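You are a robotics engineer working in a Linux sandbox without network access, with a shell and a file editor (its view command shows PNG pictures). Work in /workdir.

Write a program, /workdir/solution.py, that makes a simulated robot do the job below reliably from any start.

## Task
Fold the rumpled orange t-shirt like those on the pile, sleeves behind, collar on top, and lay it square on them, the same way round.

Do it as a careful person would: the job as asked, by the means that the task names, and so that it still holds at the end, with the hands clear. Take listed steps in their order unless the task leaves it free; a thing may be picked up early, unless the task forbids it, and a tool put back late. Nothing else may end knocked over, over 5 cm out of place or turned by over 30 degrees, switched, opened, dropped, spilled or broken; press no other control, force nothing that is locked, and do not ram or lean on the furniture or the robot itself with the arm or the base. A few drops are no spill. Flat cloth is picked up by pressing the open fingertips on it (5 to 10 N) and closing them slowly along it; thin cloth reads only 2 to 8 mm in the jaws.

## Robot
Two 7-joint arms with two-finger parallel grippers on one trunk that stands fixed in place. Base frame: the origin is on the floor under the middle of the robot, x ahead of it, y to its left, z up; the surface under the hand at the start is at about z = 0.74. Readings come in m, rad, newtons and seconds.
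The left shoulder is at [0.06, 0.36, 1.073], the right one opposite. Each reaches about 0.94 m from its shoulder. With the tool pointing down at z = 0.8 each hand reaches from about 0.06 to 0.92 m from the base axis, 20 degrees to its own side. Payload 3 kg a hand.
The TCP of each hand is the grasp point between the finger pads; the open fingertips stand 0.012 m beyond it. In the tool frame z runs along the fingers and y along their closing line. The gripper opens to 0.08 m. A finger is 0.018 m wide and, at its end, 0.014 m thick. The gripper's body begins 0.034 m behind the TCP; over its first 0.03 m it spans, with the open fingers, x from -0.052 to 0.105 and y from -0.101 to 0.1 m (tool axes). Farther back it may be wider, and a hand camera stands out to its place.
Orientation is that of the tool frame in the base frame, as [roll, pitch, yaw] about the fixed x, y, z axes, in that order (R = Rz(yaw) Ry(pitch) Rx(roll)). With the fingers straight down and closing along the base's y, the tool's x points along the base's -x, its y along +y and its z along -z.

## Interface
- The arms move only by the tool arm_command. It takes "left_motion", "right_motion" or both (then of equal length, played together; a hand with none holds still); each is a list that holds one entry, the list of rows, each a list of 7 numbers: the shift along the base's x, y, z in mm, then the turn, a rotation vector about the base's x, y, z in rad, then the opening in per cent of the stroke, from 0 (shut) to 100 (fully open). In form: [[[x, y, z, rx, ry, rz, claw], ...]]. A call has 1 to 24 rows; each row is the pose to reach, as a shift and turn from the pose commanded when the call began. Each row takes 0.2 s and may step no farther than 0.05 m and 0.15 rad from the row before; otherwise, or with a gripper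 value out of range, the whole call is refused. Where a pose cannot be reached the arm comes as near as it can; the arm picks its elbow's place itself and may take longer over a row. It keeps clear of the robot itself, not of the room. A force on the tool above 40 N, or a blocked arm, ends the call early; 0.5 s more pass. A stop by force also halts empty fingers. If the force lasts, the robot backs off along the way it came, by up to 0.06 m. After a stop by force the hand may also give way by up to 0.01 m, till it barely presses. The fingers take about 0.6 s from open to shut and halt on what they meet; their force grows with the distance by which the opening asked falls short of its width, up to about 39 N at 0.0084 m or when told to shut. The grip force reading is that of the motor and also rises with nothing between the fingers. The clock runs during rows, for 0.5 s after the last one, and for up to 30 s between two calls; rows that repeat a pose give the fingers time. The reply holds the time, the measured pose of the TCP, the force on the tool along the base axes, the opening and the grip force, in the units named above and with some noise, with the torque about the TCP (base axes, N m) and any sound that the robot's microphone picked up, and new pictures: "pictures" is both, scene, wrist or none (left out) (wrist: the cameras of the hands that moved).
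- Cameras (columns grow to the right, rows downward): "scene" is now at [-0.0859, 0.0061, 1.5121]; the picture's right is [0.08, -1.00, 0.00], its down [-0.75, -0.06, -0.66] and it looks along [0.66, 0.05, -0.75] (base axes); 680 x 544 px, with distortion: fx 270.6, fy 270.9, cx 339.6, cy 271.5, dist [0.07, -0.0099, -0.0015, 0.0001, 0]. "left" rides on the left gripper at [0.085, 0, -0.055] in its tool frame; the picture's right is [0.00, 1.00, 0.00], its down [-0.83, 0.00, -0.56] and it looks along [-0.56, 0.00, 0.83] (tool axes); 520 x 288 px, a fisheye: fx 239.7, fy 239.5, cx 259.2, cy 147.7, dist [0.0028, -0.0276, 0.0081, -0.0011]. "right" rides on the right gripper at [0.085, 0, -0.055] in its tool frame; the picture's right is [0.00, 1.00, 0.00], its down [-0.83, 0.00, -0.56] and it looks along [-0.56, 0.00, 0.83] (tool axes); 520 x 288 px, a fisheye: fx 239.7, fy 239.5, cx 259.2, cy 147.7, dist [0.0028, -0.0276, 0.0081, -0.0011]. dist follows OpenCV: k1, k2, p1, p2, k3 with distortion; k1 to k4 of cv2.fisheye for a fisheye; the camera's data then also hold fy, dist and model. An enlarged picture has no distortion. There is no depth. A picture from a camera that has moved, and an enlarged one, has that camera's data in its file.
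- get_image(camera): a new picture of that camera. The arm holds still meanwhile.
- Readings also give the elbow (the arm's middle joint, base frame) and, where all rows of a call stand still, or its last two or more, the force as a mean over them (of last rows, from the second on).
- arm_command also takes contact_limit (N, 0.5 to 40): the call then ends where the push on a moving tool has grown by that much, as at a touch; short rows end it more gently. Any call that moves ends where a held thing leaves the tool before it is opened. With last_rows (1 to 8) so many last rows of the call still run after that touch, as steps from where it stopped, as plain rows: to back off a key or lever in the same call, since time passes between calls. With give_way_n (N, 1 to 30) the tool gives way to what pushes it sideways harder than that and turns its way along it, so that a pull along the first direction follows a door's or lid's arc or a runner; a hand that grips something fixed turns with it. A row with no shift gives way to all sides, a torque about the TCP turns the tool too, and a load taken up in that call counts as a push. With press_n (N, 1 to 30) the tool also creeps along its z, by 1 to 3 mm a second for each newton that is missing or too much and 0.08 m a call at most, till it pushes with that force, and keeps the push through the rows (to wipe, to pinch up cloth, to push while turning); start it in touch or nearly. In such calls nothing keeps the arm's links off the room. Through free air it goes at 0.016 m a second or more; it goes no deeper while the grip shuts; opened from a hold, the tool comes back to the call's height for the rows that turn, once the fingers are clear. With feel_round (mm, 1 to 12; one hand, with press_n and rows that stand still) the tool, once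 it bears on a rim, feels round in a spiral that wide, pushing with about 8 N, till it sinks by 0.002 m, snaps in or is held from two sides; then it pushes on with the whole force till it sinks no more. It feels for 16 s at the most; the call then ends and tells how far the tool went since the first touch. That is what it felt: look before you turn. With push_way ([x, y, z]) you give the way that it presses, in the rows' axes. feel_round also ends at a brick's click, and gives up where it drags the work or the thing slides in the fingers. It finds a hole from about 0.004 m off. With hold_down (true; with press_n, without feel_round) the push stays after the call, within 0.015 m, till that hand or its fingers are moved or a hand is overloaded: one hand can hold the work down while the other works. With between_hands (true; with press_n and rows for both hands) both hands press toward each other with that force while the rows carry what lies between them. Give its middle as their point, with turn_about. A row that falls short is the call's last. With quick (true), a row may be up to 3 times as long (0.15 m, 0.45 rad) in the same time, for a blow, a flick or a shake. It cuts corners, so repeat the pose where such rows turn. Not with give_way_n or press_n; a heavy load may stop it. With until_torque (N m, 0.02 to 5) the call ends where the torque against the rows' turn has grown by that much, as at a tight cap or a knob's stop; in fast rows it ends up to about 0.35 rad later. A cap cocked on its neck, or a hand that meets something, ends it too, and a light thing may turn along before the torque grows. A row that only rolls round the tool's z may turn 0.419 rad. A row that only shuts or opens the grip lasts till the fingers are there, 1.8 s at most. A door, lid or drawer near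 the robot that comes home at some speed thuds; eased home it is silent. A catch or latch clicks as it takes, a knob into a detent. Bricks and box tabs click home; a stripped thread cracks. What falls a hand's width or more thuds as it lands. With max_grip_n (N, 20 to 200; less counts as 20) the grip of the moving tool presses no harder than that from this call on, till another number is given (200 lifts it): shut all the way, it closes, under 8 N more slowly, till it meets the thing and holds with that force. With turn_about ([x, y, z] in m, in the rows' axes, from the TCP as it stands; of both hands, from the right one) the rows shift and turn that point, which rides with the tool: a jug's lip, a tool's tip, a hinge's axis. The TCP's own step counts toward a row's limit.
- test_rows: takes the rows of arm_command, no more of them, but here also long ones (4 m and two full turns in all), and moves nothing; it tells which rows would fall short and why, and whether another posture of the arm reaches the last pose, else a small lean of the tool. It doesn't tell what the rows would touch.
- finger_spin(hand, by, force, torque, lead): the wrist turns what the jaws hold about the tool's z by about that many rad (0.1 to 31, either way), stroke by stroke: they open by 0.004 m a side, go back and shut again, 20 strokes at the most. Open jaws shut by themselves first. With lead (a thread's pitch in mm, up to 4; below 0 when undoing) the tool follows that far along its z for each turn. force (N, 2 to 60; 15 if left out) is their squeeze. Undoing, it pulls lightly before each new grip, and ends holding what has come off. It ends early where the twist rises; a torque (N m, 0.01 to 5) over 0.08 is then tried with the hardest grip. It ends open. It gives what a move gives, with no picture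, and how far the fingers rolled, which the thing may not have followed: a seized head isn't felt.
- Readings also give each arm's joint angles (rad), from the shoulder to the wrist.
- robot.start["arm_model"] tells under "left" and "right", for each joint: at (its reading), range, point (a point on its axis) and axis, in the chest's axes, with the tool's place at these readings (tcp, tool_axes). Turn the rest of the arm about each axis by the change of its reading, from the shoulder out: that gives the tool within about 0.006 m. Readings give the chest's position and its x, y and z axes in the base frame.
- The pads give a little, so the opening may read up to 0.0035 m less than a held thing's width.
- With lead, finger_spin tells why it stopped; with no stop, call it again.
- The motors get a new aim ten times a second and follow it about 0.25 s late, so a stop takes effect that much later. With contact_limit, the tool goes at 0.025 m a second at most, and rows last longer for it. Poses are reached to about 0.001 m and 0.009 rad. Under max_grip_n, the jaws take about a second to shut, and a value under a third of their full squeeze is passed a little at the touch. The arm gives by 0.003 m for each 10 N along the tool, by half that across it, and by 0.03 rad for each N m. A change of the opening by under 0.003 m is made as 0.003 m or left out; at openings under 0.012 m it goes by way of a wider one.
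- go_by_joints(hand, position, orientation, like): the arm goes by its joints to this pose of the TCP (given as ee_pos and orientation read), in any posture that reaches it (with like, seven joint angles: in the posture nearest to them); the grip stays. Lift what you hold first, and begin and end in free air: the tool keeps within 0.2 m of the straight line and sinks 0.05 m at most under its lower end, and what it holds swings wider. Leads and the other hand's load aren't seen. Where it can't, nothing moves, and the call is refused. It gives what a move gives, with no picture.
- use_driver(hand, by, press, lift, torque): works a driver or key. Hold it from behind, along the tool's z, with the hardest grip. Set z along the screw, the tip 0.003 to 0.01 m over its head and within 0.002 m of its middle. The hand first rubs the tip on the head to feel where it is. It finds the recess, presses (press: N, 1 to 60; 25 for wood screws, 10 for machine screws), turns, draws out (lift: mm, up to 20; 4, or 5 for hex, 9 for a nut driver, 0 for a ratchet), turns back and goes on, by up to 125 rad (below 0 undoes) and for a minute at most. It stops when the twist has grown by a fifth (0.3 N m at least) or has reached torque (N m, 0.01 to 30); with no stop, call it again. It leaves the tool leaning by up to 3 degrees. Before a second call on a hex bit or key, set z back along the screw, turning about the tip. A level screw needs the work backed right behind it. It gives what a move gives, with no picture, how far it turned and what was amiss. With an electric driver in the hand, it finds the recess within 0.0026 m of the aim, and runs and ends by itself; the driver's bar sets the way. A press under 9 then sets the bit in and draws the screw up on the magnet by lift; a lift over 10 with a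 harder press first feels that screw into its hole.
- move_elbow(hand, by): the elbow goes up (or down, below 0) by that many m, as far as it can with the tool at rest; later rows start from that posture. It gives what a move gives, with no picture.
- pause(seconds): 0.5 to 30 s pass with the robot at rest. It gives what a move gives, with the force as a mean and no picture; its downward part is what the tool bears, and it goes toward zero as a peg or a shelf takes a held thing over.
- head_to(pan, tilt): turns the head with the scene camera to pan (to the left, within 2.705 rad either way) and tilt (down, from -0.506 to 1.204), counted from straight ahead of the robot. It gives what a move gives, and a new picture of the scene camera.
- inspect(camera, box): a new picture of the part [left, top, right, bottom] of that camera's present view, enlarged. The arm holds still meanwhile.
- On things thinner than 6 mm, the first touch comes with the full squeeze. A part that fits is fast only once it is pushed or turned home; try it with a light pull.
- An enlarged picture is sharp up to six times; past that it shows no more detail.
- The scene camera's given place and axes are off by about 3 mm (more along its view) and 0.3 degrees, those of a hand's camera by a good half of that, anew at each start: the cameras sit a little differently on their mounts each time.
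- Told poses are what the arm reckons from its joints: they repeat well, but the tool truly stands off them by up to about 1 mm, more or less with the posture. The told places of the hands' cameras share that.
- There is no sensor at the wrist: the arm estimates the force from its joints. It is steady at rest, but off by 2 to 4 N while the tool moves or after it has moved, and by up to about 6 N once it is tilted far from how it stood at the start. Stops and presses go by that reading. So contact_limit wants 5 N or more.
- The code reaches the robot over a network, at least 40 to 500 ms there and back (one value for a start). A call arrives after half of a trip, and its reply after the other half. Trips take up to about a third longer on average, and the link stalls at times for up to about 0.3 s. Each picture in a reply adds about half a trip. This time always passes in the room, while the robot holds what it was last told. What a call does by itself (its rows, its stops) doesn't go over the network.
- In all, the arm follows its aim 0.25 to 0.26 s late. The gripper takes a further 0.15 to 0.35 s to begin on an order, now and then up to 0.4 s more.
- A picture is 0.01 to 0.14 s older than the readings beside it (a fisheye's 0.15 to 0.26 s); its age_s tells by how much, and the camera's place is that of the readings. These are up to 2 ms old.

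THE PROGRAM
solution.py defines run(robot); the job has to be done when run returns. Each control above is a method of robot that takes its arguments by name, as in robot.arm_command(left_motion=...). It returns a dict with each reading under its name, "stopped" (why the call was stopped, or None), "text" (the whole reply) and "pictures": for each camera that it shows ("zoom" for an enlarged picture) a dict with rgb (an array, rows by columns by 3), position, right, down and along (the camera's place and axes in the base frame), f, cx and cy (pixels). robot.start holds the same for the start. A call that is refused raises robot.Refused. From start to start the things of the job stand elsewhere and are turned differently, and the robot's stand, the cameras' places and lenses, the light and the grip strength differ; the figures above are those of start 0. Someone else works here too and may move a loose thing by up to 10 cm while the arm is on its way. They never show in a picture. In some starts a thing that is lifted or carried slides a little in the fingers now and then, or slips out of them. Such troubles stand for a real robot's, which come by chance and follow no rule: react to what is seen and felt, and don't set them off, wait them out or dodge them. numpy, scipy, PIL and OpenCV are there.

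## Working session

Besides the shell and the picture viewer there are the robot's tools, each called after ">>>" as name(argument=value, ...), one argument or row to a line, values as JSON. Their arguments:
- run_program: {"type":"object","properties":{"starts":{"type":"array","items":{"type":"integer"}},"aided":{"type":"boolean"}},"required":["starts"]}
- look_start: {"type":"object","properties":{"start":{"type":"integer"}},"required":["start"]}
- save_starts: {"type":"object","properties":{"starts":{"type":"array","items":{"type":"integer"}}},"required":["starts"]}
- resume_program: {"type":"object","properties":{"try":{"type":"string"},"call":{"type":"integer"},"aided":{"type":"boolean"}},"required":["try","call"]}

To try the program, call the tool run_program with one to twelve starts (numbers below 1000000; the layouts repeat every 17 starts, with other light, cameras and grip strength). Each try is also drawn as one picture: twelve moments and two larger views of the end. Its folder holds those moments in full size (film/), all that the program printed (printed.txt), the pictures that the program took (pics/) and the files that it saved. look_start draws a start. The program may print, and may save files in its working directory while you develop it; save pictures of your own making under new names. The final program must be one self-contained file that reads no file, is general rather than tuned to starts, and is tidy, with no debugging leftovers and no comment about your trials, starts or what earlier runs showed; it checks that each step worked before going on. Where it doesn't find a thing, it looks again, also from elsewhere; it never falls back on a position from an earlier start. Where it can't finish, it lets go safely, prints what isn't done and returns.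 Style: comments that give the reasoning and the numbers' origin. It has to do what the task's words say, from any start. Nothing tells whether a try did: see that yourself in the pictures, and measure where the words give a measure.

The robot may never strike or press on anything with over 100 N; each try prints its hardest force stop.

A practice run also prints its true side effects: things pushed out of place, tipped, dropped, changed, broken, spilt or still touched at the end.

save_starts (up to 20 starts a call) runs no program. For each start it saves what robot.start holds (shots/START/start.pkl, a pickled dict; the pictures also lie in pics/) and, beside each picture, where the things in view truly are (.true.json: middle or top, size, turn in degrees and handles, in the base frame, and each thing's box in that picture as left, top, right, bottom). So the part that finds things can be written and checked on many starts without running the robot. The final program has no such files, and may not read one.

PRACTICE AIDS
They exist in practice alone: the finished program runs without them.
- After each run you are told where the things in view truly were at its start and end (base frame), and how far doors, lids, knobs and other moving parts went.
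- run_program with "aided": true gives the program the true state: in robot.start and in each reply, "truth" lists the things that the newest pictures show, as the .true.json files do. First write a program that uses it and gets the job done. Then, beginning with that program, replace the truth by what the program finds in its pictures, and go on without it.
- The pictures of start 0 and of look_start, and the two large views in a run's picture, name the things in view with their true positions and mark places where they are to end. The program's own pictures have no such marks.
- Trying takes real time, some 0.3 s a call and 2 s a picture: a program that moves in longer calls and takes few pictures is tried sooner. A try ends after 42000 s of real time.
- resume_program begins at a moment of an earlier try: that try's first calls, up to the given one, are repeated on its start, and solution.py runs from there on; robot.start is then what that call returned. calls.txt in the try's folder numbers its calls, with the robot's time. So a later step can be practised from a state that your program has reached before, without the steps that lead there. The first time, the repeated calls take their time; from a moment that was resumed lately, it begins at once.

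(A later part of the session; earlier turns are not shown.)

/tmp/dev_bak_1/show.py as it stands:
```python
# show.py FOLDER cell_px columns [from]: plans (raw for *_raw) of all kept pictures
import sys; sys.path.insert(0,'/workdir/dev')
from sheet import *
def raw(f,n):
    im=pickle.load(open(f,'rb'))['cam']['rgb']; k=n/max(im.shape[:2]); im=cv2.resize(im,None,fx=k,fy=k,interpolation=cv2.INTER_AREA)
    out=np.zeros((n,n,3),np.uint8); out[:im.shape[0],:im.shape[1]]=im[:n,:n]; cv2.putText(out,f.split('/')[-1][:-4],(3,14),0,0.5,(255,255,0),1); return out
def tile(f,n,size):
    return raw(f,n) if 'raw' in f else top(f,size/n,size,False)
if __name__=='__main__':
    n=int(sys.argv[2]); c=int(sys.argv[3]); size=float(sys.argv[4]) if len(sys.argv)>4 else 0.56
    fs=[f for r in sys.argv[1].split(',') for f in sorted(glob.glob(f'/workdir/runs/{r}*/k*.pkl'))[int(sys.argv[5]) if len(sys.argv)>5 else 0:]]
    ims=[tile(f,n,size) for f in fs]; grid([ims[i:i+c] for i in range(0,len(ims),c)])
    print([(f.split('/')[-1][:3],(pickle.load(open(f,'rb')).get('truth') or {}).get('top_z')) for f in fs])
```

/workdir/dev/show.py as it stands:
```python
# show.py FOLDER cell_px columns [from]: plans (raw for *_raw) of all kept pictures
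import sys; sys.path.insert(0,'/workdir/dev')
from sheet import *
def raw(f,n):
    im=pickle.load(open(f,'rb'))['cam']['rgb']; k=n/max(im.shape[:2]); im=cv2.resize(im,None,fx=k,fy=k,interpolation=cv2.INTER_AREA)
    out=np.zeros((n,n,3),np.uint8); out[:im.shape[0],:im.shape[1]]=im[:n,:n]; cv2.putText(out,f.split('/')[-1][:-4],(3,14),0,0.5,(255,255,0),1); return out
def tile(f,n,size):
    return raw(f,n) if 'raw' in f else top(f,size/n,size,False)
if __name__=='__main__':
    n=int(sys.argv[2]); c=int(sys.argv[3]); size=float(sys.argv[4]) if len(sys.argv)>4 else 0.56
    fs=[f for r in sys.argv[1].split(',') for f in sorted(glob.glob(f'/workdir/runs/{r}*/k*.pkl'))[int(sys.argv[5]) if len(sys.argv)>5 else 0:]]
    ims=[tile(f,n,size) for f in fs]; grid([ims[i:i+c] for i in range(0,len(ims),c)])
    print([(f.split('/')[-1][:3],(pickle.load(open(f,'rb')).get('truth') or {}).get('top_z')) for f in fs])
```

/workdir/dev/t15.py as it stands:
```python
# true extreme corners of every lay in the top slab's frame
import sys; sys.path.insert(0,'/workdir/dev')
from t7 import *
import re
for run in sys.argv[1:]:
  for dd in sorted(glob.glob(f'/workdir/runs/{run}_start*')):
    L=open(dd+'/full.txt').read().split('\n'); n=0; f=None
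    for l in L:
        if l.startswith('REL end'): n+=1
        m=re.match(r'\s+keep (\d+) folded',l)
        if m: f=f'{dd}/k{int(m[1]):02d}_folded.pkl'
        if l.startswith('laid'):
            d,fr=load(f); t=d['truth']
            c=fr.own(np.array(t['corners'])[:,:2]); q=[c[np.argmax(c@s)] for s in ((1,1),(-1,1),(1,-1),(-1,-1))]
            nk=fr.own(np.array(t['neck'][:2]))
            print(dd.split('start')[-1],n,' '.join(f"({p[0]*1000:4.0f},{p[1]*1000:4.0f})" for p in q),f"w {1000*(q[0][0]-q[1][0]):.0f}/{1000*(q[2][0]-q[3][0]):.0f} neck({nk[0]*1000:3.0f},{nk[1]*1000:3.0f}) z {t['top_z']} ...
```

```bash
cd /workdir; for k in 73 76 77 79 80 81 82 83 84 85 86 87; do echo "=== $k"; grep -E "HOLD|MISHAP|FLAT|strip|REFOLD|lower end|^laid|STROKE|poke|FAULT|RESTART|NOT DONE|ROPE|rope length" runs/037_start$k/full.txt | cut -c1-170; done
```

```text
=== 73
[33s t=12.8] 24 rows {'contact_limit': 5} NOT DONE | l [0.5478, 0.2492, 0.7523] err=9 yaw=-0.50 lean=0.00 F=[-0.3, 0.3, 0.7] gap=0.0356 g=0.1 q=[0.2, 0.5, -0.0, 2.3, 0.0,
HOLD rope 0 
ROPE left [ 0.661 -0.079] [-1.   -0.03]
   rope length 0.464
HOLD ends -0.02 
[950s t=78.2] 8 rows {'contact_limit': 6} NOT DONE | l [0.5912, 0.2938, 1.1723] err=26 yaw=0.14 lean=0.00 F=[0.5, -1.5, -1.5] gap=0.0029 g=8.5 q=[-0.0, -0.1, 0.1, 1.9, 0.
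HOLD sleeves 0.68 
[1400s t=105.7] 9 rows {'contact_limit': 6} NOT DONE | l [0.5925, 0.2931, 1.1715] err=27 yaw=-0.43 lean=0.00 F=[0.0, 1.3, -1.0] gap=0.0025 g=10.2 q=[0.1, -0.1, 0.0, 1.9, 
MISHAP the cloth isn't in the jaws
   rope length 0.491
HOLD ends -0.2 
[2123s t=142.1] 6 rows {'contact_limit': 6} NOT DONE | l [0.5911, 0.2977, 1.1721] err=22 yaw=0.17 lean=0.00 F=[0.9, -3.1, -1.7] gap=0.0036 g=23.0 q=[-0.0, -0.1, 0.1, 1.9,
HOLD sleeves 0.71 
[2745s t=165.5] 12 rows {'contact_limit': 6} NOT DONE | l [0.5919, 0.2285, 1.172] err=92 yaw=-0.84 lean=0.00 F=[0.9, -2.5, -0.7] gap=0.0025 g=9.1 q=[0.1, -0.0, 0.1, 1.9, 
HOLD hem 0.14 
HOLD hem -0.03 
HOLD rope 0 face up
ROPE left [0.775 0.192] [-0.7  -0.71]
   rope length 0.48
HOLD ends 0.12 
[4620s t=268.1] 7 rows {'contact_limit': 6} NOT DONE | l [0.5918, 0.2957, 1.171] err=24 yaw=-0.17 lean=0.00 F=[-0.2, -4.4, 0.5] gap=0.0032 g=22.6 q=[0.0, -0.1, 0.1, 1.9, 
HOLD sleeves -0.74 
[5040s t=295.1] 10 rows {'contact_limit': 6} NOT DONE | l [0.5919, 0.2649, 1.1729] err=55 yaw=-0.29 lean=0.00 F=[0.1, -3.5, -0.4] gap=0.0043 g=23.2 q=[-0.0, -0.1, 0.2, 1.
HOLD hem -0.1 
FLAT 328.7
strip [[77, 77, 78, 81, 83, 84, 89, 90], [87, 87, 90, 91, 91, 93, 96, 98]]
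lower end 0.002 width 0.139 z 0.064
lower end 0.001 width 0.139 z 0.067
laid low [-0.092 -0.108] high [0.094 0.112] shift [0.013 0.014] top 0.032 out 0.005 shading 0.038 0.029
STROKE
laid low [-0.093 -0.1  ] high [0.095 0.122] shift [0.014 0.028] top 0.031 out 0.015 shading 0.037 0.029
poke [np.float64(0.006), np.float64(0.006)]
=== 76
[33s t=11.1] 24 rows {'contact_limit': 5} NOT DONE | l [0.5482, 0.2667, 0.7524] err=10 yaw=-0.50 lean=0.01 F=[-1.6, -2.0, 0.3] gap=0.0364 g=0.1 q=[0.2, 0.5, 0.0, 2.4, -0.
HOLD rope 0 
ROPE left [0.633 0.007] [-0.97  0.23]
   rope length 0.473
HOLD ends 0.04 
[897s t=71.0] 7 rows {'contact_limit': 6} NOT DONE | l [0.5875, 0.2773, 1.1722] err=33 yaw=-0.16 lean=0.00 F=[-0.8, -4.1, 0.3] gap=0.0034 g=6.7 q=[-0.1, -0.1, 0.2, 1.9, 0
HOLD hem 0.04 
FLAT 102.7
strip [[90, 90, 91, 90, 89, 89, 93, 97], [89, 94, 99, 102, 105, 104, 105, 102]]
lower end -0.003 width 0.143 z 0.04
lower end -0.002 width 0.142 z 0.046
laid low [-0.097 -0.111] high [0.101 0.103] shift [-0. -0.] top 0.034 out 0.011 shading 0.031 0.028
poke [np.float64(0.014), np.float64(0.004)]
=== 77
[27s t=10.1] 24 rows {'contact_limit': 5} NOT DONE | l [0.5481, 0.2679, 0.7522] err=10 yaw=-0.50 lean=0.00 F=[-0.1, 0.0, -0.7] gap=0.036 g=0.1 q=[0.2, 0.5, -0.0, 2.4, 0.0
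HOLD rope 0 
ROPE left [ 0.644 -0.005] [-0.99  0.12]
   rope length 0.458
HOLD ends -0.07 
[804s t=64.6] 8 rows {'contact_limit': 6} NOT DONE | l [0.6001, 0.2771, 1.1719] err=53 yaw=-0.21 lean=0.00 F=[-0.7, -5.6, -1.3] gap=0.0025 g=37.5 q=[0.0, -0.1, 0.1, 1.9, 
HOLD hem 0.12 
FLAT 95.2
strip [[90, 90, 91, 90, 90, 91, 96, 98], [82, 84, 83, 81, 80, 86, 92, 97]]
lower end 0.006 width 0.128 z 0.045
lower end 0.003 width 0.126 z 0.054
laid low [-0.101 -0.116] high [0.097 0.102] shift [-0.002  0.001] top 0.029 out 0.01 shading 0.039 0.029
STROKE
laid low [-0.101 -0.113] high [0.097 0.107] shift [-0.001  0.011] top 0.029 out 0.01 shading 0.032 0.029
poke [np.float64(0.002), np.float64(0.014)]
FAULT something sticks out at the shirt's side
RESTART something sticks out at the shirt's side
ROPE right [ 0.496 -0.285] [-0.96 -0.29]
HOLD rope 0 
ROPE left [0.718 0.083] [-1.   -0.02]
   rope length 0.424
HOLD rope 0 
ROPE left [0.37  0.197] [ 0.42 -0.91]
   rope length 0.468
HOLD ends -0.09 
[5163s t=346.0] 8 rows {'contact_limit': 6} NOT DONE | l [0.6001, 0.2979, 1.1725] err=32 yaw=0.02 lean=0.00 F=[0.2, -3.4, -0.3] gap=0.004 g=14.4 q=[-0.5, -0.1, 0.5, 1.9, 
HOLD sleeves 0.76 
[5455s t=371.6] 8 rows {'contact_limit': 6} NOT DONE | l [0.6004, 0.2859, 1.1714] err=44 yaw=-0.44 lean=0.00 F=[-0.3, -3.1, -1.7] gap=0.0029 g=12.7 q=[-0.3, -0.1, 0.4, 1.
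HOLD hem -0.13 
HOLD rope 0 face up
ROPE left [0.773 0.206] [-0.64 -0.77]
   rope length 0.459
HOLD ends -0.04 
[6290s t=439.7] 8 rows {'contact_limit': 6} NOT DONE | l [0.5998, 0.2919, 1.1725] err=38 yaw=-0.17 lean=0.00 F=[-0.6, -3.8, -1.3] gap=0.0029 g=10.4 q=[-0.4, -0.1, 0.5, 1.
HOLD sleeves -0.42 
[6510s t=461.9] 13 rows {'contact_limit': 6} NOT DONE | l [0.5999, 0.2365, 1.1725] err=94 yaw=-0.46 lean=0.00 F=[0.5, -6.1, -0.8] gap=0.0025 g=25.2 q=[-0.3, -0.0, 0.5, 1.
HOLD rope 0 
ROPE left [0.783 0.107] [-0.99  0.12]
NOT DONE the shirt could not be spread out
=== 79
[40s t=14.3] 24 rows {'contact_limit': 5} NOT DONE | l [0.5525, 0.2492, 0.7524] err=10 yaw=-0.50 lean=0.00 F=[-1.5, -0.6, 1.4] gap=0.0362 g=0.0 q=[0.4, 0.5, -0.1, 2.3, 0.
HOLD rope 0 
ROPE left [ 0.703 -0.104] [-0.99  0.12]
   rope length 0.497
HOLD ends -0.18 
[1003s t=87.0] 6 rows {'contact_limit': 6} NOT DONE | l [0.6542, 0.3354, 1.1728] err=5 yaw=0.25 lean=0.00 F=[-0.5, -4.1, -0.7] gap=0.0024 g=24.9 q=[0.3, 0.1, -0.2, 1.7, 0
HOLD sleeves 0.7 
[1385s t=115.3] 9 rows {'contact_limit': 6} NOT DONE | l [0.6536, 0.2771, 1.1716] err=63 yaw=-0.45 lean=0.00 F=[-0.4, -3.3, 0.3] gap=0.0027 g=11.6 q=[0.4, 0.1, -0.3, 1.7,
HOLD hem -0.04 
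FLAT 152.5
strip [[79, 80, 82, 82, 82, 82, 84, 85], [83, 87, 91, 93, 93, 89, 104, 115]]
lower end -0.003 width 0.146 z 0.044
lower end -0.0 width 0.143 z 0.048
laid low [-0.1  -0.11] high [0.103 0.108] shift [ 0.003 -0.003] top 0.031 out 0.011 shading 0.034 0.027
STROKE
laid low [-0.099 -0.108] high [0.102 0.108] shift [0.004 0.003] top 0.03 out 0.01 shading 0.034 0.027
STROKE
laid low [-0.101 -0.105] high [0.103 0.114] shift [0.004 0.01 ] top 0.028 out 0.011 shading 0.037 0.027
poke [np.float64(0.013), np.float64(0.01)]
=== 80
[24s t=9.8] 24 rows {'contact_limit': 5} NOT DONE | l [0.5237, 0.2918, 0.7524] err=10 yaw=-0.50 lean=0.01 F=[-1.6, 0.7, 0.3] gap=0.0361 g=0.1 q=[0.1, 0.5, 0.0, 2.5, -0.0,
HOLD rope 0 
ROPE left [0.714 0.088] [-1.    0.04]
   rope length 0.465
HOLD ends 0.05 
[869s t=62.8] 8 rows {'contact_limit': 6} NOT DONE | l [0.6539, 0.3187, 1.1728] err=37 yaw=-0.18 lean=0.00 F=[-2.2, -2.9, -2.9] gap=0.0023 g=44.9 q=[-0.1, 0.1, 0.2, 1.7, 
HOLD hem 0.03 
FLAT 93.5
strip [[79, 80, 84, 85, 85, 87, 93, 96], [90, 91, 94, 97, 98, 97, 100, 105]]
lower end -0.005 width 0.124 z 0.043
lower end -0.002 width 0.123 z 0.049
laid low [-0.101 -0.114] high [0.099 0.099] shift [ 0.006 -0.005] top 0.034 out 0.01 shading 0.031 0.028
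poke [np.float64(0.008), np.float64(0.015)]
FAULT something sticks out at the shirt's side
RESTART something sticks out at the shirt's side
ROPE right [ 0.578 -0.202] [-1.   -0.04]
HOLD rope 0 
ROPE left [0.746 0.039] [-0.94  0.34]
   rope length 0.391
HOLD rope 0 
ROPE left [0.556 0.225] [-0.39 -0.92]
   rope length 0.452
HOLD ends -0.17 
[4949s t=324.6] 8 rows {'contact_limit': 6} NOT DONE | l [0.6539, 0.3181, 1.1732] err=37 yaw=-0.48 lean=0.00 F=[-1.0, -4.3, -1.6] gap=0.0021 g=40.1 q=[0.0, 0.1, 0.1, 1.7,
HOLD hem 0.06 
HOLD rope 0 face up
ROPE left [0.807 0.196] [-0.86 -0.5 ]
   rope length 0.441
HOLD ends 0.11 
[5754s t=394.3] 9 rows {'contact_limit': 6} NOT DONE | l [0.6488, 0.2962, 1.1725] err=60 yaw=-0.39 lean=0.00 F=[-0.6, -4.8, 0.6] gap=0.0025 g=44.6 q=[0.0, 0.1, 0.1, 1.7, 
HOLD sleeves -0.62 
[6141s t=421.3] 10 rows {'contact_limit': 6} NOT DONE | l [0.6492, 0.3006, 1.1727] err=55 yaw=-0.47 lean=0.00 F=[-1.6, -2.9, -0.7] gap=0.0038 g=14.8 q=[-0.0, 0.1, 0.1, 1.
HOLD sleeves -0.67 
[6489s t=448.9] 9 rows {'contact_limit': 6} NOT DONE | l [0.6549, 0.3231, 1.1731] err=32 yaw=-0.67 lean=0.00 F=[-0.5, -1.9, 0.2] gap=0.0021 g=45.4 q=[-0.1, 0.1, 0.1, 1.7,
HOLD rope 0 
ROPE left [0.637 0.003] [-0.86  0.51]
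NOT DONE the shirt could not be spread out
=== 81
[32s t=11.2] 24 rows {'contact_limit': 5} NOT DONE | l [0.5044, 0.3152, 0.7524] err=9 yaw=-0.50 lean=0.00 F=[1.5, 1.2, 0.4] gap=0.036 g=0.1 q=[0.1, 0.4, -0.0, 2.5, 0.0, 0
HOLD rope 0 
ROPE left [0.658 0.062] [-0.92  0.4 ]
   rope length 0.483
HOLD ends -0.16 
[940s t=72.4] 7 rows {'contact_limit': 6} NOT DONE | l [0.6726, 0.3085, 1.1725] err=16 yaw=-0.08 lean=0.00 F=[-1.3, -2.0, -0.3] gap=0.0024 g=5.9 q=[-0.1, 0.2, 0.2, 1.6, -
HOLD sleeves 0.68 
[1326s t=98.9] 8 rows {'contact_limit': 6} NOT DONE | l [0.6681, 0.2909, 1.1723] err=34 yaw=-0.69 lean=0.00 F=[-0.3, -3.4, -0.6] gap=0.0043 g=4.0 q=[-0.1, 0.2, 0.3, 1.6, 
HOLD hem 0.1 
FLAT 140.5
strip [[99, 100, 101, 104, 105, 108, 112, 111], [88, 88, 86, 84, 81, 82, 81, 92]]
lower end -0.0 width 0.156 z 0.06
lower end 0.0 width 0.157 z 0.062
laid low [-0.105 -0.11 ] high [0.094 0.098] shift [-0.004 -0.004] top 0.033 out 0.014 shading 0.036 0.029
STROKE
laid low [-0.104 -0.108] high [0.094 0.101] shift [-0.005  0.004] top 0.029 out 0.013 shading 0.033 0.029
poke [np.float64(0.003), np.float64(0.011)]
=== 82
[29s t=10.5] 24 rows {'contact_limit': 5} NOT DONE | l [0.5602, 0.3003, 0.7525] err=10 yaw=-0.50 lean=0.00 F=[1.9, -1.2, 0.9] gap=0.036 g=0.1 q=[0.1, 0.5, 0.0, 2.3, -0.0,
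HOLD rope 0 
ROPE left [0.587 0.042] [-0.97  0.25]
   rope length 0.488
HOLD ends -0.14 
[909s t=67.6] 6 rows {'contact_limit': 6} NOT DONE | l [0.6162, 0.3469, 1.1725] err=13 yaw=0.28 lean=0.00 F=[2.1, -4.0, -0.3] gap=0.0021 g=37.6 q=[-0.2, -0.0, 0.2, 1.8, 0
HOLD sleeves 0.6 
[1294s t=92.5] 9 rows {'contact_limit': 6} NOT DONE | l [0.6158, 0.3082, 1.1721] err=52 yaw=-0.83 lean=0.00 F=[2.2, -4.0, -0.5] gap=0.0026 g=11.6 q=[-0.1, -0.0, 0.2, 1.8,
HOLD hem 0.16 
FLAT 125.9
strip [[77, 80, 81, 83, 84, 86, 86, 94], [93, 92, 91, 90, 86, 90, 93, 96]]
RESTART the cloth isn't in the jaws
HOLD rope 0 
ROPE left [0.782 0.083] [-0.98  0.18]
   rope length 0.433
HOLD rope 0 
ROPE left [0.441 0.247] [ 0.01 -1.  ]
   rope length 0.432
HOLD ends 0.05 
[5021s t=337.2] 9 rows {'contact_limit': 6} NOT DONE | l [0.6162, 0.3066, 1.172] err=53 yaw=-0.11 lean=0.00 F=[1.7, -4.7, 0.3] gap=0.003 g=38.3 q=[-0.3, -0.0, 0.4, 1.8, 0
HOLD sleeves -0.53 
[5381s t=365.3] 14 rows {'contact_limit': 6} NOT DONE | l [0.6158, 0.2674, 1.1728] err=93 yaw=-0.90 lean=0.00 F=[3.4, -5.0, -0.1] gap=0.0039 g=8.1 q=[-0.3, -0.0, 0.4, 1.8
HOLD sleeves 0.69 
[5758s t=391.6] 16 rows {'contact_limit': 6} NOT DONE | l [0.6156, 0.2378, 1.1724] err=122 yaw=0.03 lean=0.00 F=[2.3, -3.3, -0.5] gap=0.0041 g=37.3 q=[-0.1, 0.0, 0.3, 1.8
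HOLD rope 0 
ROPE left [0.797 0.104] [-0.96  0.26]
   rope length 0.468
HOLD ends -0.02 
[6429s t=446.7] 8 rows {'contact_limit': 6} NOT DONE | l [0.6158, 0.3403, 1.1725] err=20 yaw=-0.47 lean=0.00 F=[4.8, -6.6, 0.0] gap=0.0032 g=38.1 q=[-0.3, -0.0, 0.4, 1.8,
HOLD sleeves -0.56 
[6755s t=472.2] 12 rows {'contact_limit': 6} NOT DONE | l [0.6152, 0.2776, 1.1726] err=82 yaw=-0.35 lean=0.00 F=[2.9, -2.9, 0.2] gap=0.0037 g=9.0 q=[-0.4, -0.0, 0.5, 1.8,
NOT DONE the shirt could not be spread out
=== 83
[24s t=11.4] 24 rows {'contact_limit': 5} NOT DONE | l [0.5682, 0.2919, 0.7521] err=10 yaw=-0.50 lean=0.00 F=[-0.6, -0.7, -0.2] gap=0.036 g=0.1 q=[0.1, 0.5, -0.0, 2.3, 0.
HOLD rope 0 
ROPE left [0.623 0.063] [-1.   -0.04]
   rope length 0.474
HOLD ends 0.13 
[833s t=68.2] 7 rows {'contact_limit': 6} NOT DONE | l [0.6343, 0.3125, 1.172] err=31 yaw=-0.35 lean=0.00 F=[-0.8, -5.5, -2.2] gap=0.0034 g=10.7 q=[0.0, 0.0, 0.1, 1.8, 0.
HOLD hem -0.11 
FLAT 100.0
strip [[89, 88, 91, 92, 92, 94, 99, 102], [80, 84, 88, 91, 93, 94, 96, 98]]
lower end -0.009 width 0.153 z 0.045
lower end -0.007 width 0.145 z 0.053
laid low [-0.105 -0.109] high [0.095 0.098] shift [-0.001  0.003] top 0.037 out 0.014 shading 0.064 0.028
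STROKE
laid low [-0.106 -0.107] high [0.095 0.108] shift [-0.002  0.014] top 0.033 out 0.016 shading 0.03 0.028
poke [np.float64(0.002), np.float64(0.013)]
=== 84
[29s t=12.5] 24 rows {'contact_limit': 5} NOT DONE | l [0.5483, 0.2473, 0.7523] err=10 yaw=-0.50 lean=0.00 F=[0.8, 0.8, 0.2] gap=0.0364 g=0.0 q=[0.3, 0.5, -0.0, 2.3, 0.1,
HOLD rope 0 
ROPE left [ 0.538 -0.14 ] [-1.   -0.06]
   rope length 0.484
HOLD ends 0.16 
[951s t=79.2] 7 rows {'contact_limit': 6} NOT DONE | l [0.5734, 0.261, 1.1722] err=39 yaw=-0.18 lean=0.00 F=[0.9, -2.9, -0.1] gap=0.0031 g=11.8 q=[0.1, -0.1, 0.1, 2.0, 0.
HOLD hem 0.15 
FLAT 115.2
strip [[79, 84, 86, 87, 87, 87, 90, 94], [98, 96, 96, 95, 91, 92, 92, 101]]
lower end -0.003 width 0.123 z 0.051
lower end -0.001 width 0.119 z 0.052
laid low [-0.096 -0.111] high [0.098 0.102] shift [0.003 0.004] top 0.036 out 0.007 shading 0.042 0.031
STROKE
laid low [-0.096 -0.11 ] high [0.1   0.105] shift [0.002 0.011] top 0.033 out 0.009 shading 0.035 0.031
poke [np.float64(0.006), np.float64(0.009)]
=== 85
[27s t=11.8] 24 rows {'contact_limit': 5} NOT DONE | l [0.5526, 0.2479, 0.753] err=10 yaw=-0.50 lean=0.00 F=[1.8, -2.6, 1.9] gap=0.0364 g=0.1 q=[0.2, 0.5, 0.0, 2.3, -0.0,
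HOLD rope 0 
ROPE left [ 0.684 -0.011] [-0.98 -0.18]
   rope length 0.48
HOLD ends 0.02 
[1015s t=76.8] 7 rows {'contact_limit': 6} NOT DONE | l [0.6007, 0.292, 1.1727] err=38 yaw=-0.02 lean=0.00 F=[0.0, -4.3, -0.2] gap=0.0036 g=24.3 q=[0.0, -0.1, 0.1, 1.9, 0
HOLD sleeves 0.67 
[1474s t=104.9] 14 rows {'contact_limit': 6} NOT DONE | l [0.5998, 0.244, 1.1717] err=86 yaw=-0.91 lean=0.00 F=[2.6, -5.6, 1.8] gap=0.0036 g=23.9 q=[0.1, -0.0, 0.1, 1.9, 
HOLD sleeves -0.49 
[2053s t=131.5] 14 rows {'contact_limit': 6} NOT DONE | l [0.5995, 0.2103, 1.173] err=120 yaw=-0.81 lean=0.00 F=[0.0, -4.1, 0.9] gap=0.0022 g=23.1 q=[0.1, -0.0, 0.2, 1.8,
HOLD rope 0 
ROPE left [ 0.758 -0.038] [-0.89 -0.46]
   rope length 0.451
HOLD ends 0.07 
[3480s t=194.6] 8 rows {'contact_limit': 6} NOT DONE | l [0.5999, 0.2958, 1.173] err=34 yaw=0.18 lean=0.00 F=[1.9, -5.2, 2.2] gap=0.0022 g=23.9 q=[0.0, -0.1, 0.1, 1.9, 0.
HOLD sleeves 0.53 
[3995s t=220.6] 9 rows {'contact_limit': 6} NOT DONE | l [0.5994, 0.2752, 1.1732] err=55 yaw=-0.62 lean=0.00 F=[0.2, -8.1, 0.5] gap=0.0034 g=24.1 q=[0.1, -0.1, 0.0, 1.9, 
HOLD hem 0.07 
FLAT 256.3
strip [[74, 77, 82, 84, 83, 83, 89, 94], [97, 94, 90, 89, 88, 91, 97, 103]]
lower end -0.009 width 0.123 z 0.041
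lower end -0.007 width 0.122 z 0.042
laid low [-0.094 -0.116] high [0.095 0.097] shift [ 0.003 -0.011] top 0.035 out 0.01 shading 0.044 0.026
STROKE
laid low [-0.093 -0.113] high [0.098 0.097] shift [ 0.003 -0.001] top 0.033 out 0.008 shading 0.025 0.026
poke [np.float64(0.013), np.float64(0.006)]
=== 86
[32s t=11.3] 24 rows {'contact_limit': 5} NOT DONE | l [0.5965, 0.2799, 0.7524] err=10 yaw=-0.50 lean=0.00 F=[-2.1, -0.9, 1.0] gap=0.036 g=0.1 q=[0.1, 0.6, 0.0, 2.2, -0.0
HOLD rope 0 
ROPE left [0.521 0.096] [-1.   -0.04]
   rope length 0.479
HOLD ends -0.15 
[830s t=63.8] 7 rows {'contact_limit': 6} NOT DONE | l [0.5974, 0.2873, 1.1725] err=36 yaw=-0.05 lean=0.00 F=[-0.2, -1.6, 0.8] gap=0.0036 g=38.1 q=[-0.1, -0.1, 0.2, 1.9, 
HOLD hem 0.01 
FLAT 95.3
strip [[85, 89, 90, 89, 88, 90, 93, 96], [86, 87, 89, 86, 84, 85, 91, 97]]
lower end -0.009 width 0.135 z 0.054
lower end -0.007 width 0.133 z 0.06
laid low [-0.103 -0.113] high [0.09  0.095] shift [ 0.001 -0.004] top 0.039 out 0.013 shading 0.032 0.027
STROKE
laid low [-0.103 -0.112] high [0.09  0.096] shift [0.    0.003] top 0.035 out 0.013 shading 0.027 0.027
poke [np.float64(0.001), np.float64(0.016)]
FAULT something sticks out at the shirt's side
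RESTART something sticks out at the shirt's side
ROPE right [ 0.438 -0.311] [-0.84 -0.54]
HOLD rope 0 
ROPE left [0.707 0.072] [-0.93 -0.37]
   rope length 0.407
HOLD rope 0 
ROPE left [0.426 0.219] [ 0.37 -0.93]
   rope length 0.446
HOLD ends -0.31 
[5193s t=331.9] 8 rows {'contact_limit': 6} NOT DONE | l [0.599, 0.3033, 1.172] err=20 yaw=-0.73 lean=0.00 F=[-0.9, -1.8, -0.5] gap=0.0031 g=16.3 q=[-0.5, -0.1, 0.6, 1.9,
HOLD sleeves 0.49 
[5546s t=358.0] 10 rows {'contact_limit': 6} NOT DONE | l [0.5974, 0.2882, 1.1715] err=36 yaw=-0.68 lean=0.00 F=[-1.2, -2.6, -1.7] gap=0.0024 g=23.4 q=[-0.5, -0.1, 0.6, 1
HOLD hem 0.07 
HOLD rope 0 face up
ROPE left [0.753 0.189] [-0.65 -0.76]
   rope length 0.474
HOLD ends 0.17 
[6369s t=431.4] 7 rows {'contact_limit': 6} NOT DONE | l [0.597, 0.284, 1.1726] err=40 yaw=-0.30 lean=0.00 F=[-1.5, -4.6, -2.4] gap=0.0031 g=15.4 q=[-0.6, -0.1, 0.7, 1.9,
HOLD sleeves -0.65 
[6650s t=459.0] 9 rows {'contact_limit': 6} NOT DONE | l [0.5961, 0.2784, 1.1717] err=45 yaw=-0.21 lean=0.00 F=[1.7, -4.7, -1.2] gap=0.0024 g=37.8 q=[-0.8, -0.1, 0.9, 1.9
HOLD sleeves -0.62 
[6967s t=486.8] 13 rows {'contact_limit': 6} NOT DONE | l [0.5903, 0.2226, 1.1717] err=102 yaw=-0.67 lean=0.00 F=[0.4, -4.7, -1.3] gap=0.0026 g=14.6 q=[-0.3, -0.1, 0.6, 1
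NOT DONE the shirt could not be spread out
=== 87
[30s t=12.0] 24 rows {'contact_limit': 5} NOT DONE | l [0.5478, 0.2493, 0.7523] err=10 yaw=-0.50 lean=0.00 F=[0.1, 0.8, 1.7] gap=0.036 g=0.0 q=[0.3, 0.5, -0.1, 2.3, 0.1, 
HOLD rope 0 
ROPE left [ 0.641 -0.109] [-0.99 -0.11]
   rope length 0.478
HOLD ends -0.13 
[929s t=70.8] 7 rows {'contact_limit': 6} NOT DONE | l [0.5961, 0.2924, 1.1729] err=38 yaw=0.07 lean=0.00 F=[-1.3, -2.7, 0.7] gap=0.0041 g=15.2 q=[0.0, -0.1, 0.1, 1.9, 0.
HOLD hem 0.01 
FLAT 100.8
strip [[82, 85, 85, 86, 84, 86, 89, 91], [92, 90, 89, 84, 85, 89, 92, 95]]
lower end -0.005 width 0.15 z 0.049
lower end -0.004 width 0.149 z 0.056
laid low [-0.099 -0.105] high [0.098 0.119] shift [0.012 0.019] top 0.031 out 0.012 shading 0.045 0.027
poke [np.float64(0.001), np.float64(0.008)]
FAULT the shirt's chest or collar isn't smooth
RESTART the shirt's chest or collar isn't smooth
ROPE right [ 0.606 -0.184] [-0.83 -0.56]
HOLD rope 0 
ROPE left [0.726 0.021] [-0.89  0.45]
   rope length 0.411
HOLD rope 0 
ROPE left [0.46  0.293] [-0.12 -0.99]
   rope length 0.424
HOLD ends -0.13 
[5283s t=354.8] 10 rows {'contact_limit': 6} NOT DONE | l [0.5958, 0.3049, 1.1715] err=25 yaw=-0.05 lean=0.00 F=[-0.4, -2.0, 0.5] gap=0.0031 g=37.8 q=[-0.4, -0.1, 0.5, 1.
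HOLD sleeves 0.59 
[5624s t=380.2] 9 rows {'contact_limit': 6} NOT DONE | l [0.5959, 0.2816, 1.1718] err=48 yaw=-0.79 lean=0.00 F=[-1.2, -0.4, -0.7] gap=0.0032 g=14.4 q=[-0.3, -0.1, 0.4, 1.
HOLD hem 0.07 
HOLD rope 0 
ROPE left [0.812 0.096] [-0.99  0.1 ]
   rope length 0.408
HOLD rope 0 
ROPE left [0.514 0.217] [-0.09 -1.  ]
   rope length 0.406
HOLD ends 0.02 
[6848s t=483.8] 11 rows {'contact_limit': 6} NOT DONE | l [0.5966, 0.254, 1.1717] err=76 yaw=-0.25 lean=0.00 F=[-0.2, -2.7, -0.4] gap=0.0058 g=7.2 q=[-0.4, -0.1, 0.5, 1.9
HOLD sleeves 0.6 
[7080s t=508.0] 12 rows {'contact_limit': 6} NOT DONE | l [0.5958, 0.2673, 1.1726] err=63 yaw=-0.83 lean=0.00 F=[-0.4, -3.1, 0.5] gap=0.0027 g=11.5 q=[-0.3, -0.1, 0.4, 1.
NOT DONE the shirt could not be spread out
```

```bash
cd /workdir; cat dev/t10.py dev/t14.py; python3 dev/t10.py 037 73 76 77 79 80 81 83 84 85 86 87; python3 dev/t15.py 037
```

```text
# every lay of a run: oblique view + top view, first measurement of each lay
import sys; sys.path.insert(0,'/workdir/dev')
from t7 import *
from show import tile
import re
run=sys.argv[1]; tiles=[]
for k in sys.argv[2:]:
    dd=f'/workdir/runs/{run}_start{k}'
    L=open(dd+'/full.txt').read().split('\n')
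    first=False; raw=None; n=0
    for l in L:
        if l.startswith('REL end'): first=True; n+=1
        m=re.match(r'\s+keep (\d+) (\w+)',l)
        if m and first:
            f=f'{dd}/k{int(m[1]):02d}_{m[2]}.pkl'
            if m[2]=='endraw': raw=f
            if m[2]=='folded':
                d,fr=load(f); im=upright(d['cams'][0],fr,0.80,cell=0.0009,half=0.15)
                im=cv2.resize(im,(300,300))
                def px(u,v): return (int((0.15-u)/0.001),int((0.15-v)/0.001))
                cv2.rectangle(im,px(.0945,.1145),px(-.0945,-.1145),(0,255,255),1)
                cv2.putText(im,f"{k}.{n}",(3,14),0,0.5,(255,255,0),1)
                r=cv2.resize(pickle.load(open(raw,'rb'))['cam']['rgb'],(300,300),interpolation=cv2.INTER_AREA) if raw else np.zeros_like(im)
                tiles+=[r,im]; first=False
grid([tiles[i:i+6] for i in range(0,len(tiles),6)])
import sys; sys.path.insert(0,'/workdir/dev')
from t7 import *
import re
run=sys.argv[1]; rows=[]; N=180
for k in sys.argv[2:]:
    dd=f'/workdir/runs/{run}_start{k}'; s=open(dd+'/full.txt').read(); L=s[max(0,s.find('RESTART')):].split('\n'); row=[]; look=None
    for l in L:
        m=re.match(r'\s+keep (\d+) look',l)
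        if m: look=f'{dd}/k{int(m[1]):02d}_look.pkl'
        if l.startswith(('HOLD','FLAT')):
            im=cv2.resize(top(look,0.7/N,0.7),(N,N)); cv2.putText(im,l[:14],(3,34),0,0.5,(255,255,255),1); row.append(im)
    rows+=[row[i:i+10] for i in range(0,len(row),10)]
grid(rows)
73 1 (  94, 104) ( -90,  92) (  89,-108) ( -80,-111) w 184/168 neck(  9,107) z 0.819 open 0.27 | low [-0.092 -0.108] high [0.094 0.112] shift [0.013 0.014] top 0.032 out 0.005 shading 0.038 0.029
73 1 (  97, 112) ( -93, 102) (  88,-100) ( -79,-101) w 190/167 neck(  9,117) z 0.815 open 0.27 | low [-0.093 -0.1 ] high [0.095 0.122] shift [0.014 0.028] top 0.031 out 0.015 shading 0.037 0.029
76 1 ( 104,  79) ( -88,  76) (  81,-106) ( -91,-114) w 192/172 neck(  7, 93) z 0.82 open 0.27 | low [-0.097 -0.111] high [0.101 0.103] shift [-0. -0.] top 0.034 out 0.011 shading 0.031 0.028
77 1 (  93,  88) (-101,  79) (  96,-107) ( -73,-118) w 194/169 neck( -2, 90) z 0.829 open 0.27 | low [-0.101 -0.116] high [0.097 0.102] shift [-0.002 0.001] top 0.029 out 0.01 shading 0.039 0.029
77 1 (  95,  95) (-100,  92) (  95,-103) ( -73,-117) w 195/168 neck( -5, 92) z 0.821 open 0.27 | low [-0.101 -0.113] high [0.097 0.107] shift [-0.001 0.011] top 0.029 out 0.01 shading 0.032 0.029
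79 1 (  87,  89) ( -99,  77) (  85,-112) ( -89,-106) w 186/174 neck( 17, 96) z 0.825 open 0.27 | low [-0.1 -0.11] high [0.103 0.108] shift [ 0.003 -0.003] top 0.031 out 0.011 shading 0.034 0.027
79 1 ( 101,  79) ( -98,  80) (  85,-112) ( -89,-104) w 199/174 neck( 16, 96) z 0.825 open 0.27 | low [-0.099 -0.108] high [0.102 0.108] shift [0.004 0.003] top 0.03 out 0.01 shading 0.034 0.027
79 1 ( 101,  84) (-100,  83) (  84,-109) ( -88,-103) w 201/172 neck( 15,101) z 0.826 open 0.27 | low [-0.101 -0.105] high [0.103 0.114] shift [0.004 0.01 ] top 0.028 out 0.011 shading 0.037 0.027
80 1 ( 102,  82) (-102,  74) (  95,-104) ( -68,-121) w 204/162 neck(  8, 86) z 0.817 open 0.26 | low [-0.101 -0.114] high [0.099 0.099] shift [ 0.006 -0.005] top 0.034 out 0.01 shading 0.031 0.028
81 1 (  94,  86) ( -99,  79) (  89,-111) ( -95,-109) w 193/184 neck(-18, 84) z 0.825 open 0.27 | low [-0.105 -0.11 ] high [0.094 0.098] shift [-0.004 -0.004] top 0.033 out 0.014 shading 0.036 0.029
81 1 (  96,  86) (-100,  87) (  89,-109) ( -94,-106) w 197/183 neck(-15, 94) z 0.819 open 0.27 | low [-0.104 -0.108] high [0.094 0.101] shift [-0.005 0.004] top 0.029 out 0.013 shading 0.033 0.029
83 1 (  91,  79) (-106,  69) (  94,-108) ( -79,-115) w 197/173 neck( -8, 45) z 0.849 open 0.25 | low [-0.105 -0.109] high [0.095 0.098] shift [-0.001 0.003] top 0.037 out 0.014 shading 0.064 0.028
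83 1 (  95,  94) (-107,  95) (  94,-102) ( -78,-111) w 202/172 neck( -8,103) z 0.817 open 0.29 | low [-0.106 -0.107] high [0.095 0.108] shift [-0.002 0.014] top 0.033 out 0.016 shading 0.03 0.028
84 1 ( 101,  89) ( -97,  84) (  89,-108) ( -74,-116) w 198/163 neck(  4, 95) z 0.823 open 0.27 | low [-0.096 -0.111] high [0.098 0.102] shift [0.003 0.004] top 0.036 out 0.007 shading 0.042 0.031
84 1 ( 103,  91) ( -96,  90) (  88,-106) ( -73,-115) w 199/161 neck(  4, 95) z 0.822 open 0.27 | low [-0.096 -0.11 ] high [0.1 0.105] shift [0.002 0.011] top 0.033 out 0.009 shading 0.035 0.031
85 1 (  96,  59) ( -90,  76) (  81,-119) ( -79,-122) w 186/160 neck( -0, 43) z 0.84 open 0.25 | low [-0.094 -0.116] high [0.095 0.097] shift [ 0.003 -0.011] top 0.035 out 0.01 shading 0.044 0.026
85 1 ( 101,  79) ( -89,  91) (  80,-116) ( -79,-117) w 190/159 neck(  5, 86) z 0.817 open 0.26 | low [-0.093 -0.113] high [0.098 0.097] shift [ 0.003 -0.001] top 0.033 out 0.008 shading 0.025 0.026
86 1 (  93,  82) (-102,  76) (  87,-117) ( -74,-114) w 194/161 neck( -5, 83) z 0.825 open 0.26 | low [-0.103 -0.113] high [0.09 0.095] shift [ 0.001 -0.004] top 0.039 out 0.013 shading 0.032 0.027
86 1 (  94,  84) ( -99,  83) (  86,-112) ( -74,-112) w 194/160 neck( -2, 88) z 0.821 open 0.26 | low [-0.103 -0.112] high [0.09 0.096] shift [0. 0.003] top 0.035 out 0.013 shading 0.027 0.027
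87 1 (  99,  92) ( -83, 104) ( 101,-107) ( -83, -98) w 182/184 neck( 16,105) z 0.825 open 0.29 | low [-0.099 -0.105] high [0.098 0.119] shift [0.012 0.019] top 0.031 out 0.012 shading 0.045 0.027
```

View /workdir/pics/a.png

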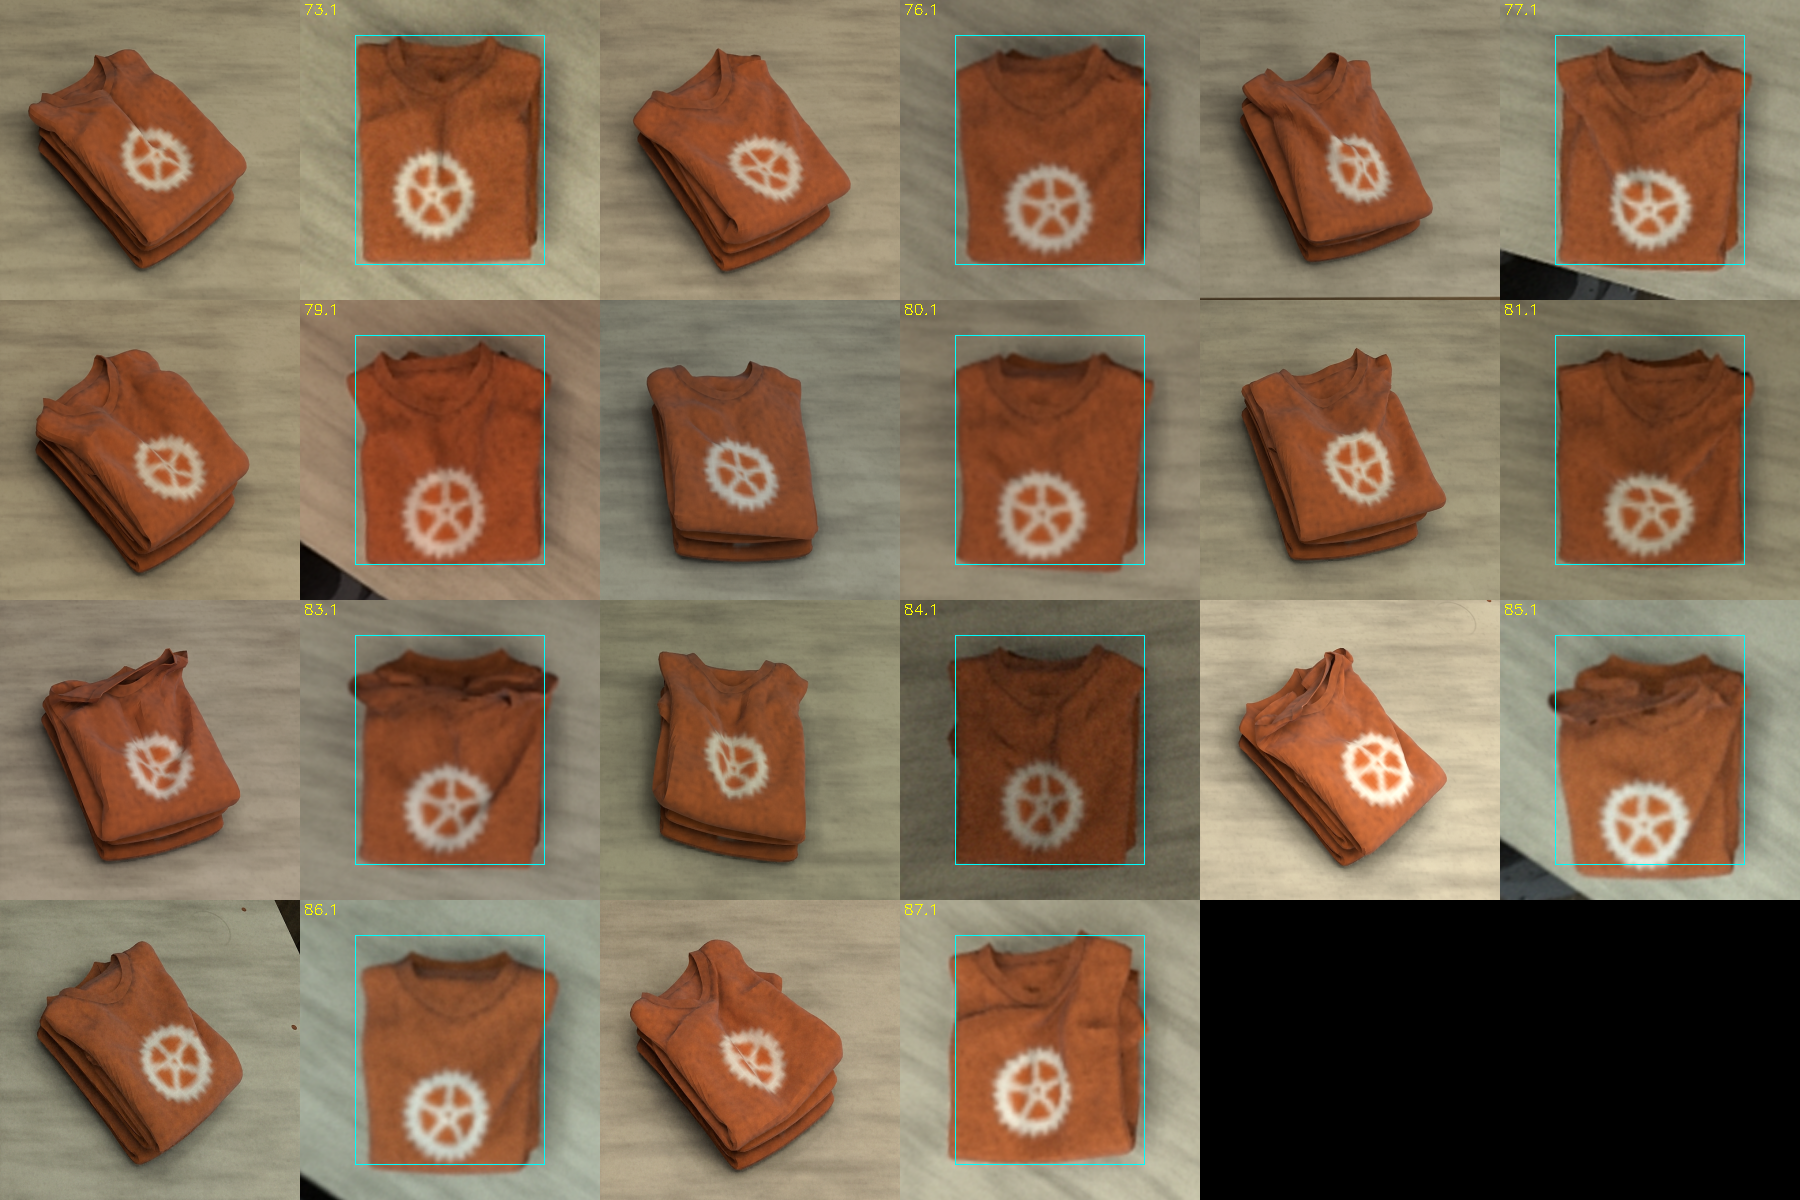

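```bash
cd /workdir; python3 dev/t14.py 037 73 77 80 82 85 86 87
```

```text
(no output)
```

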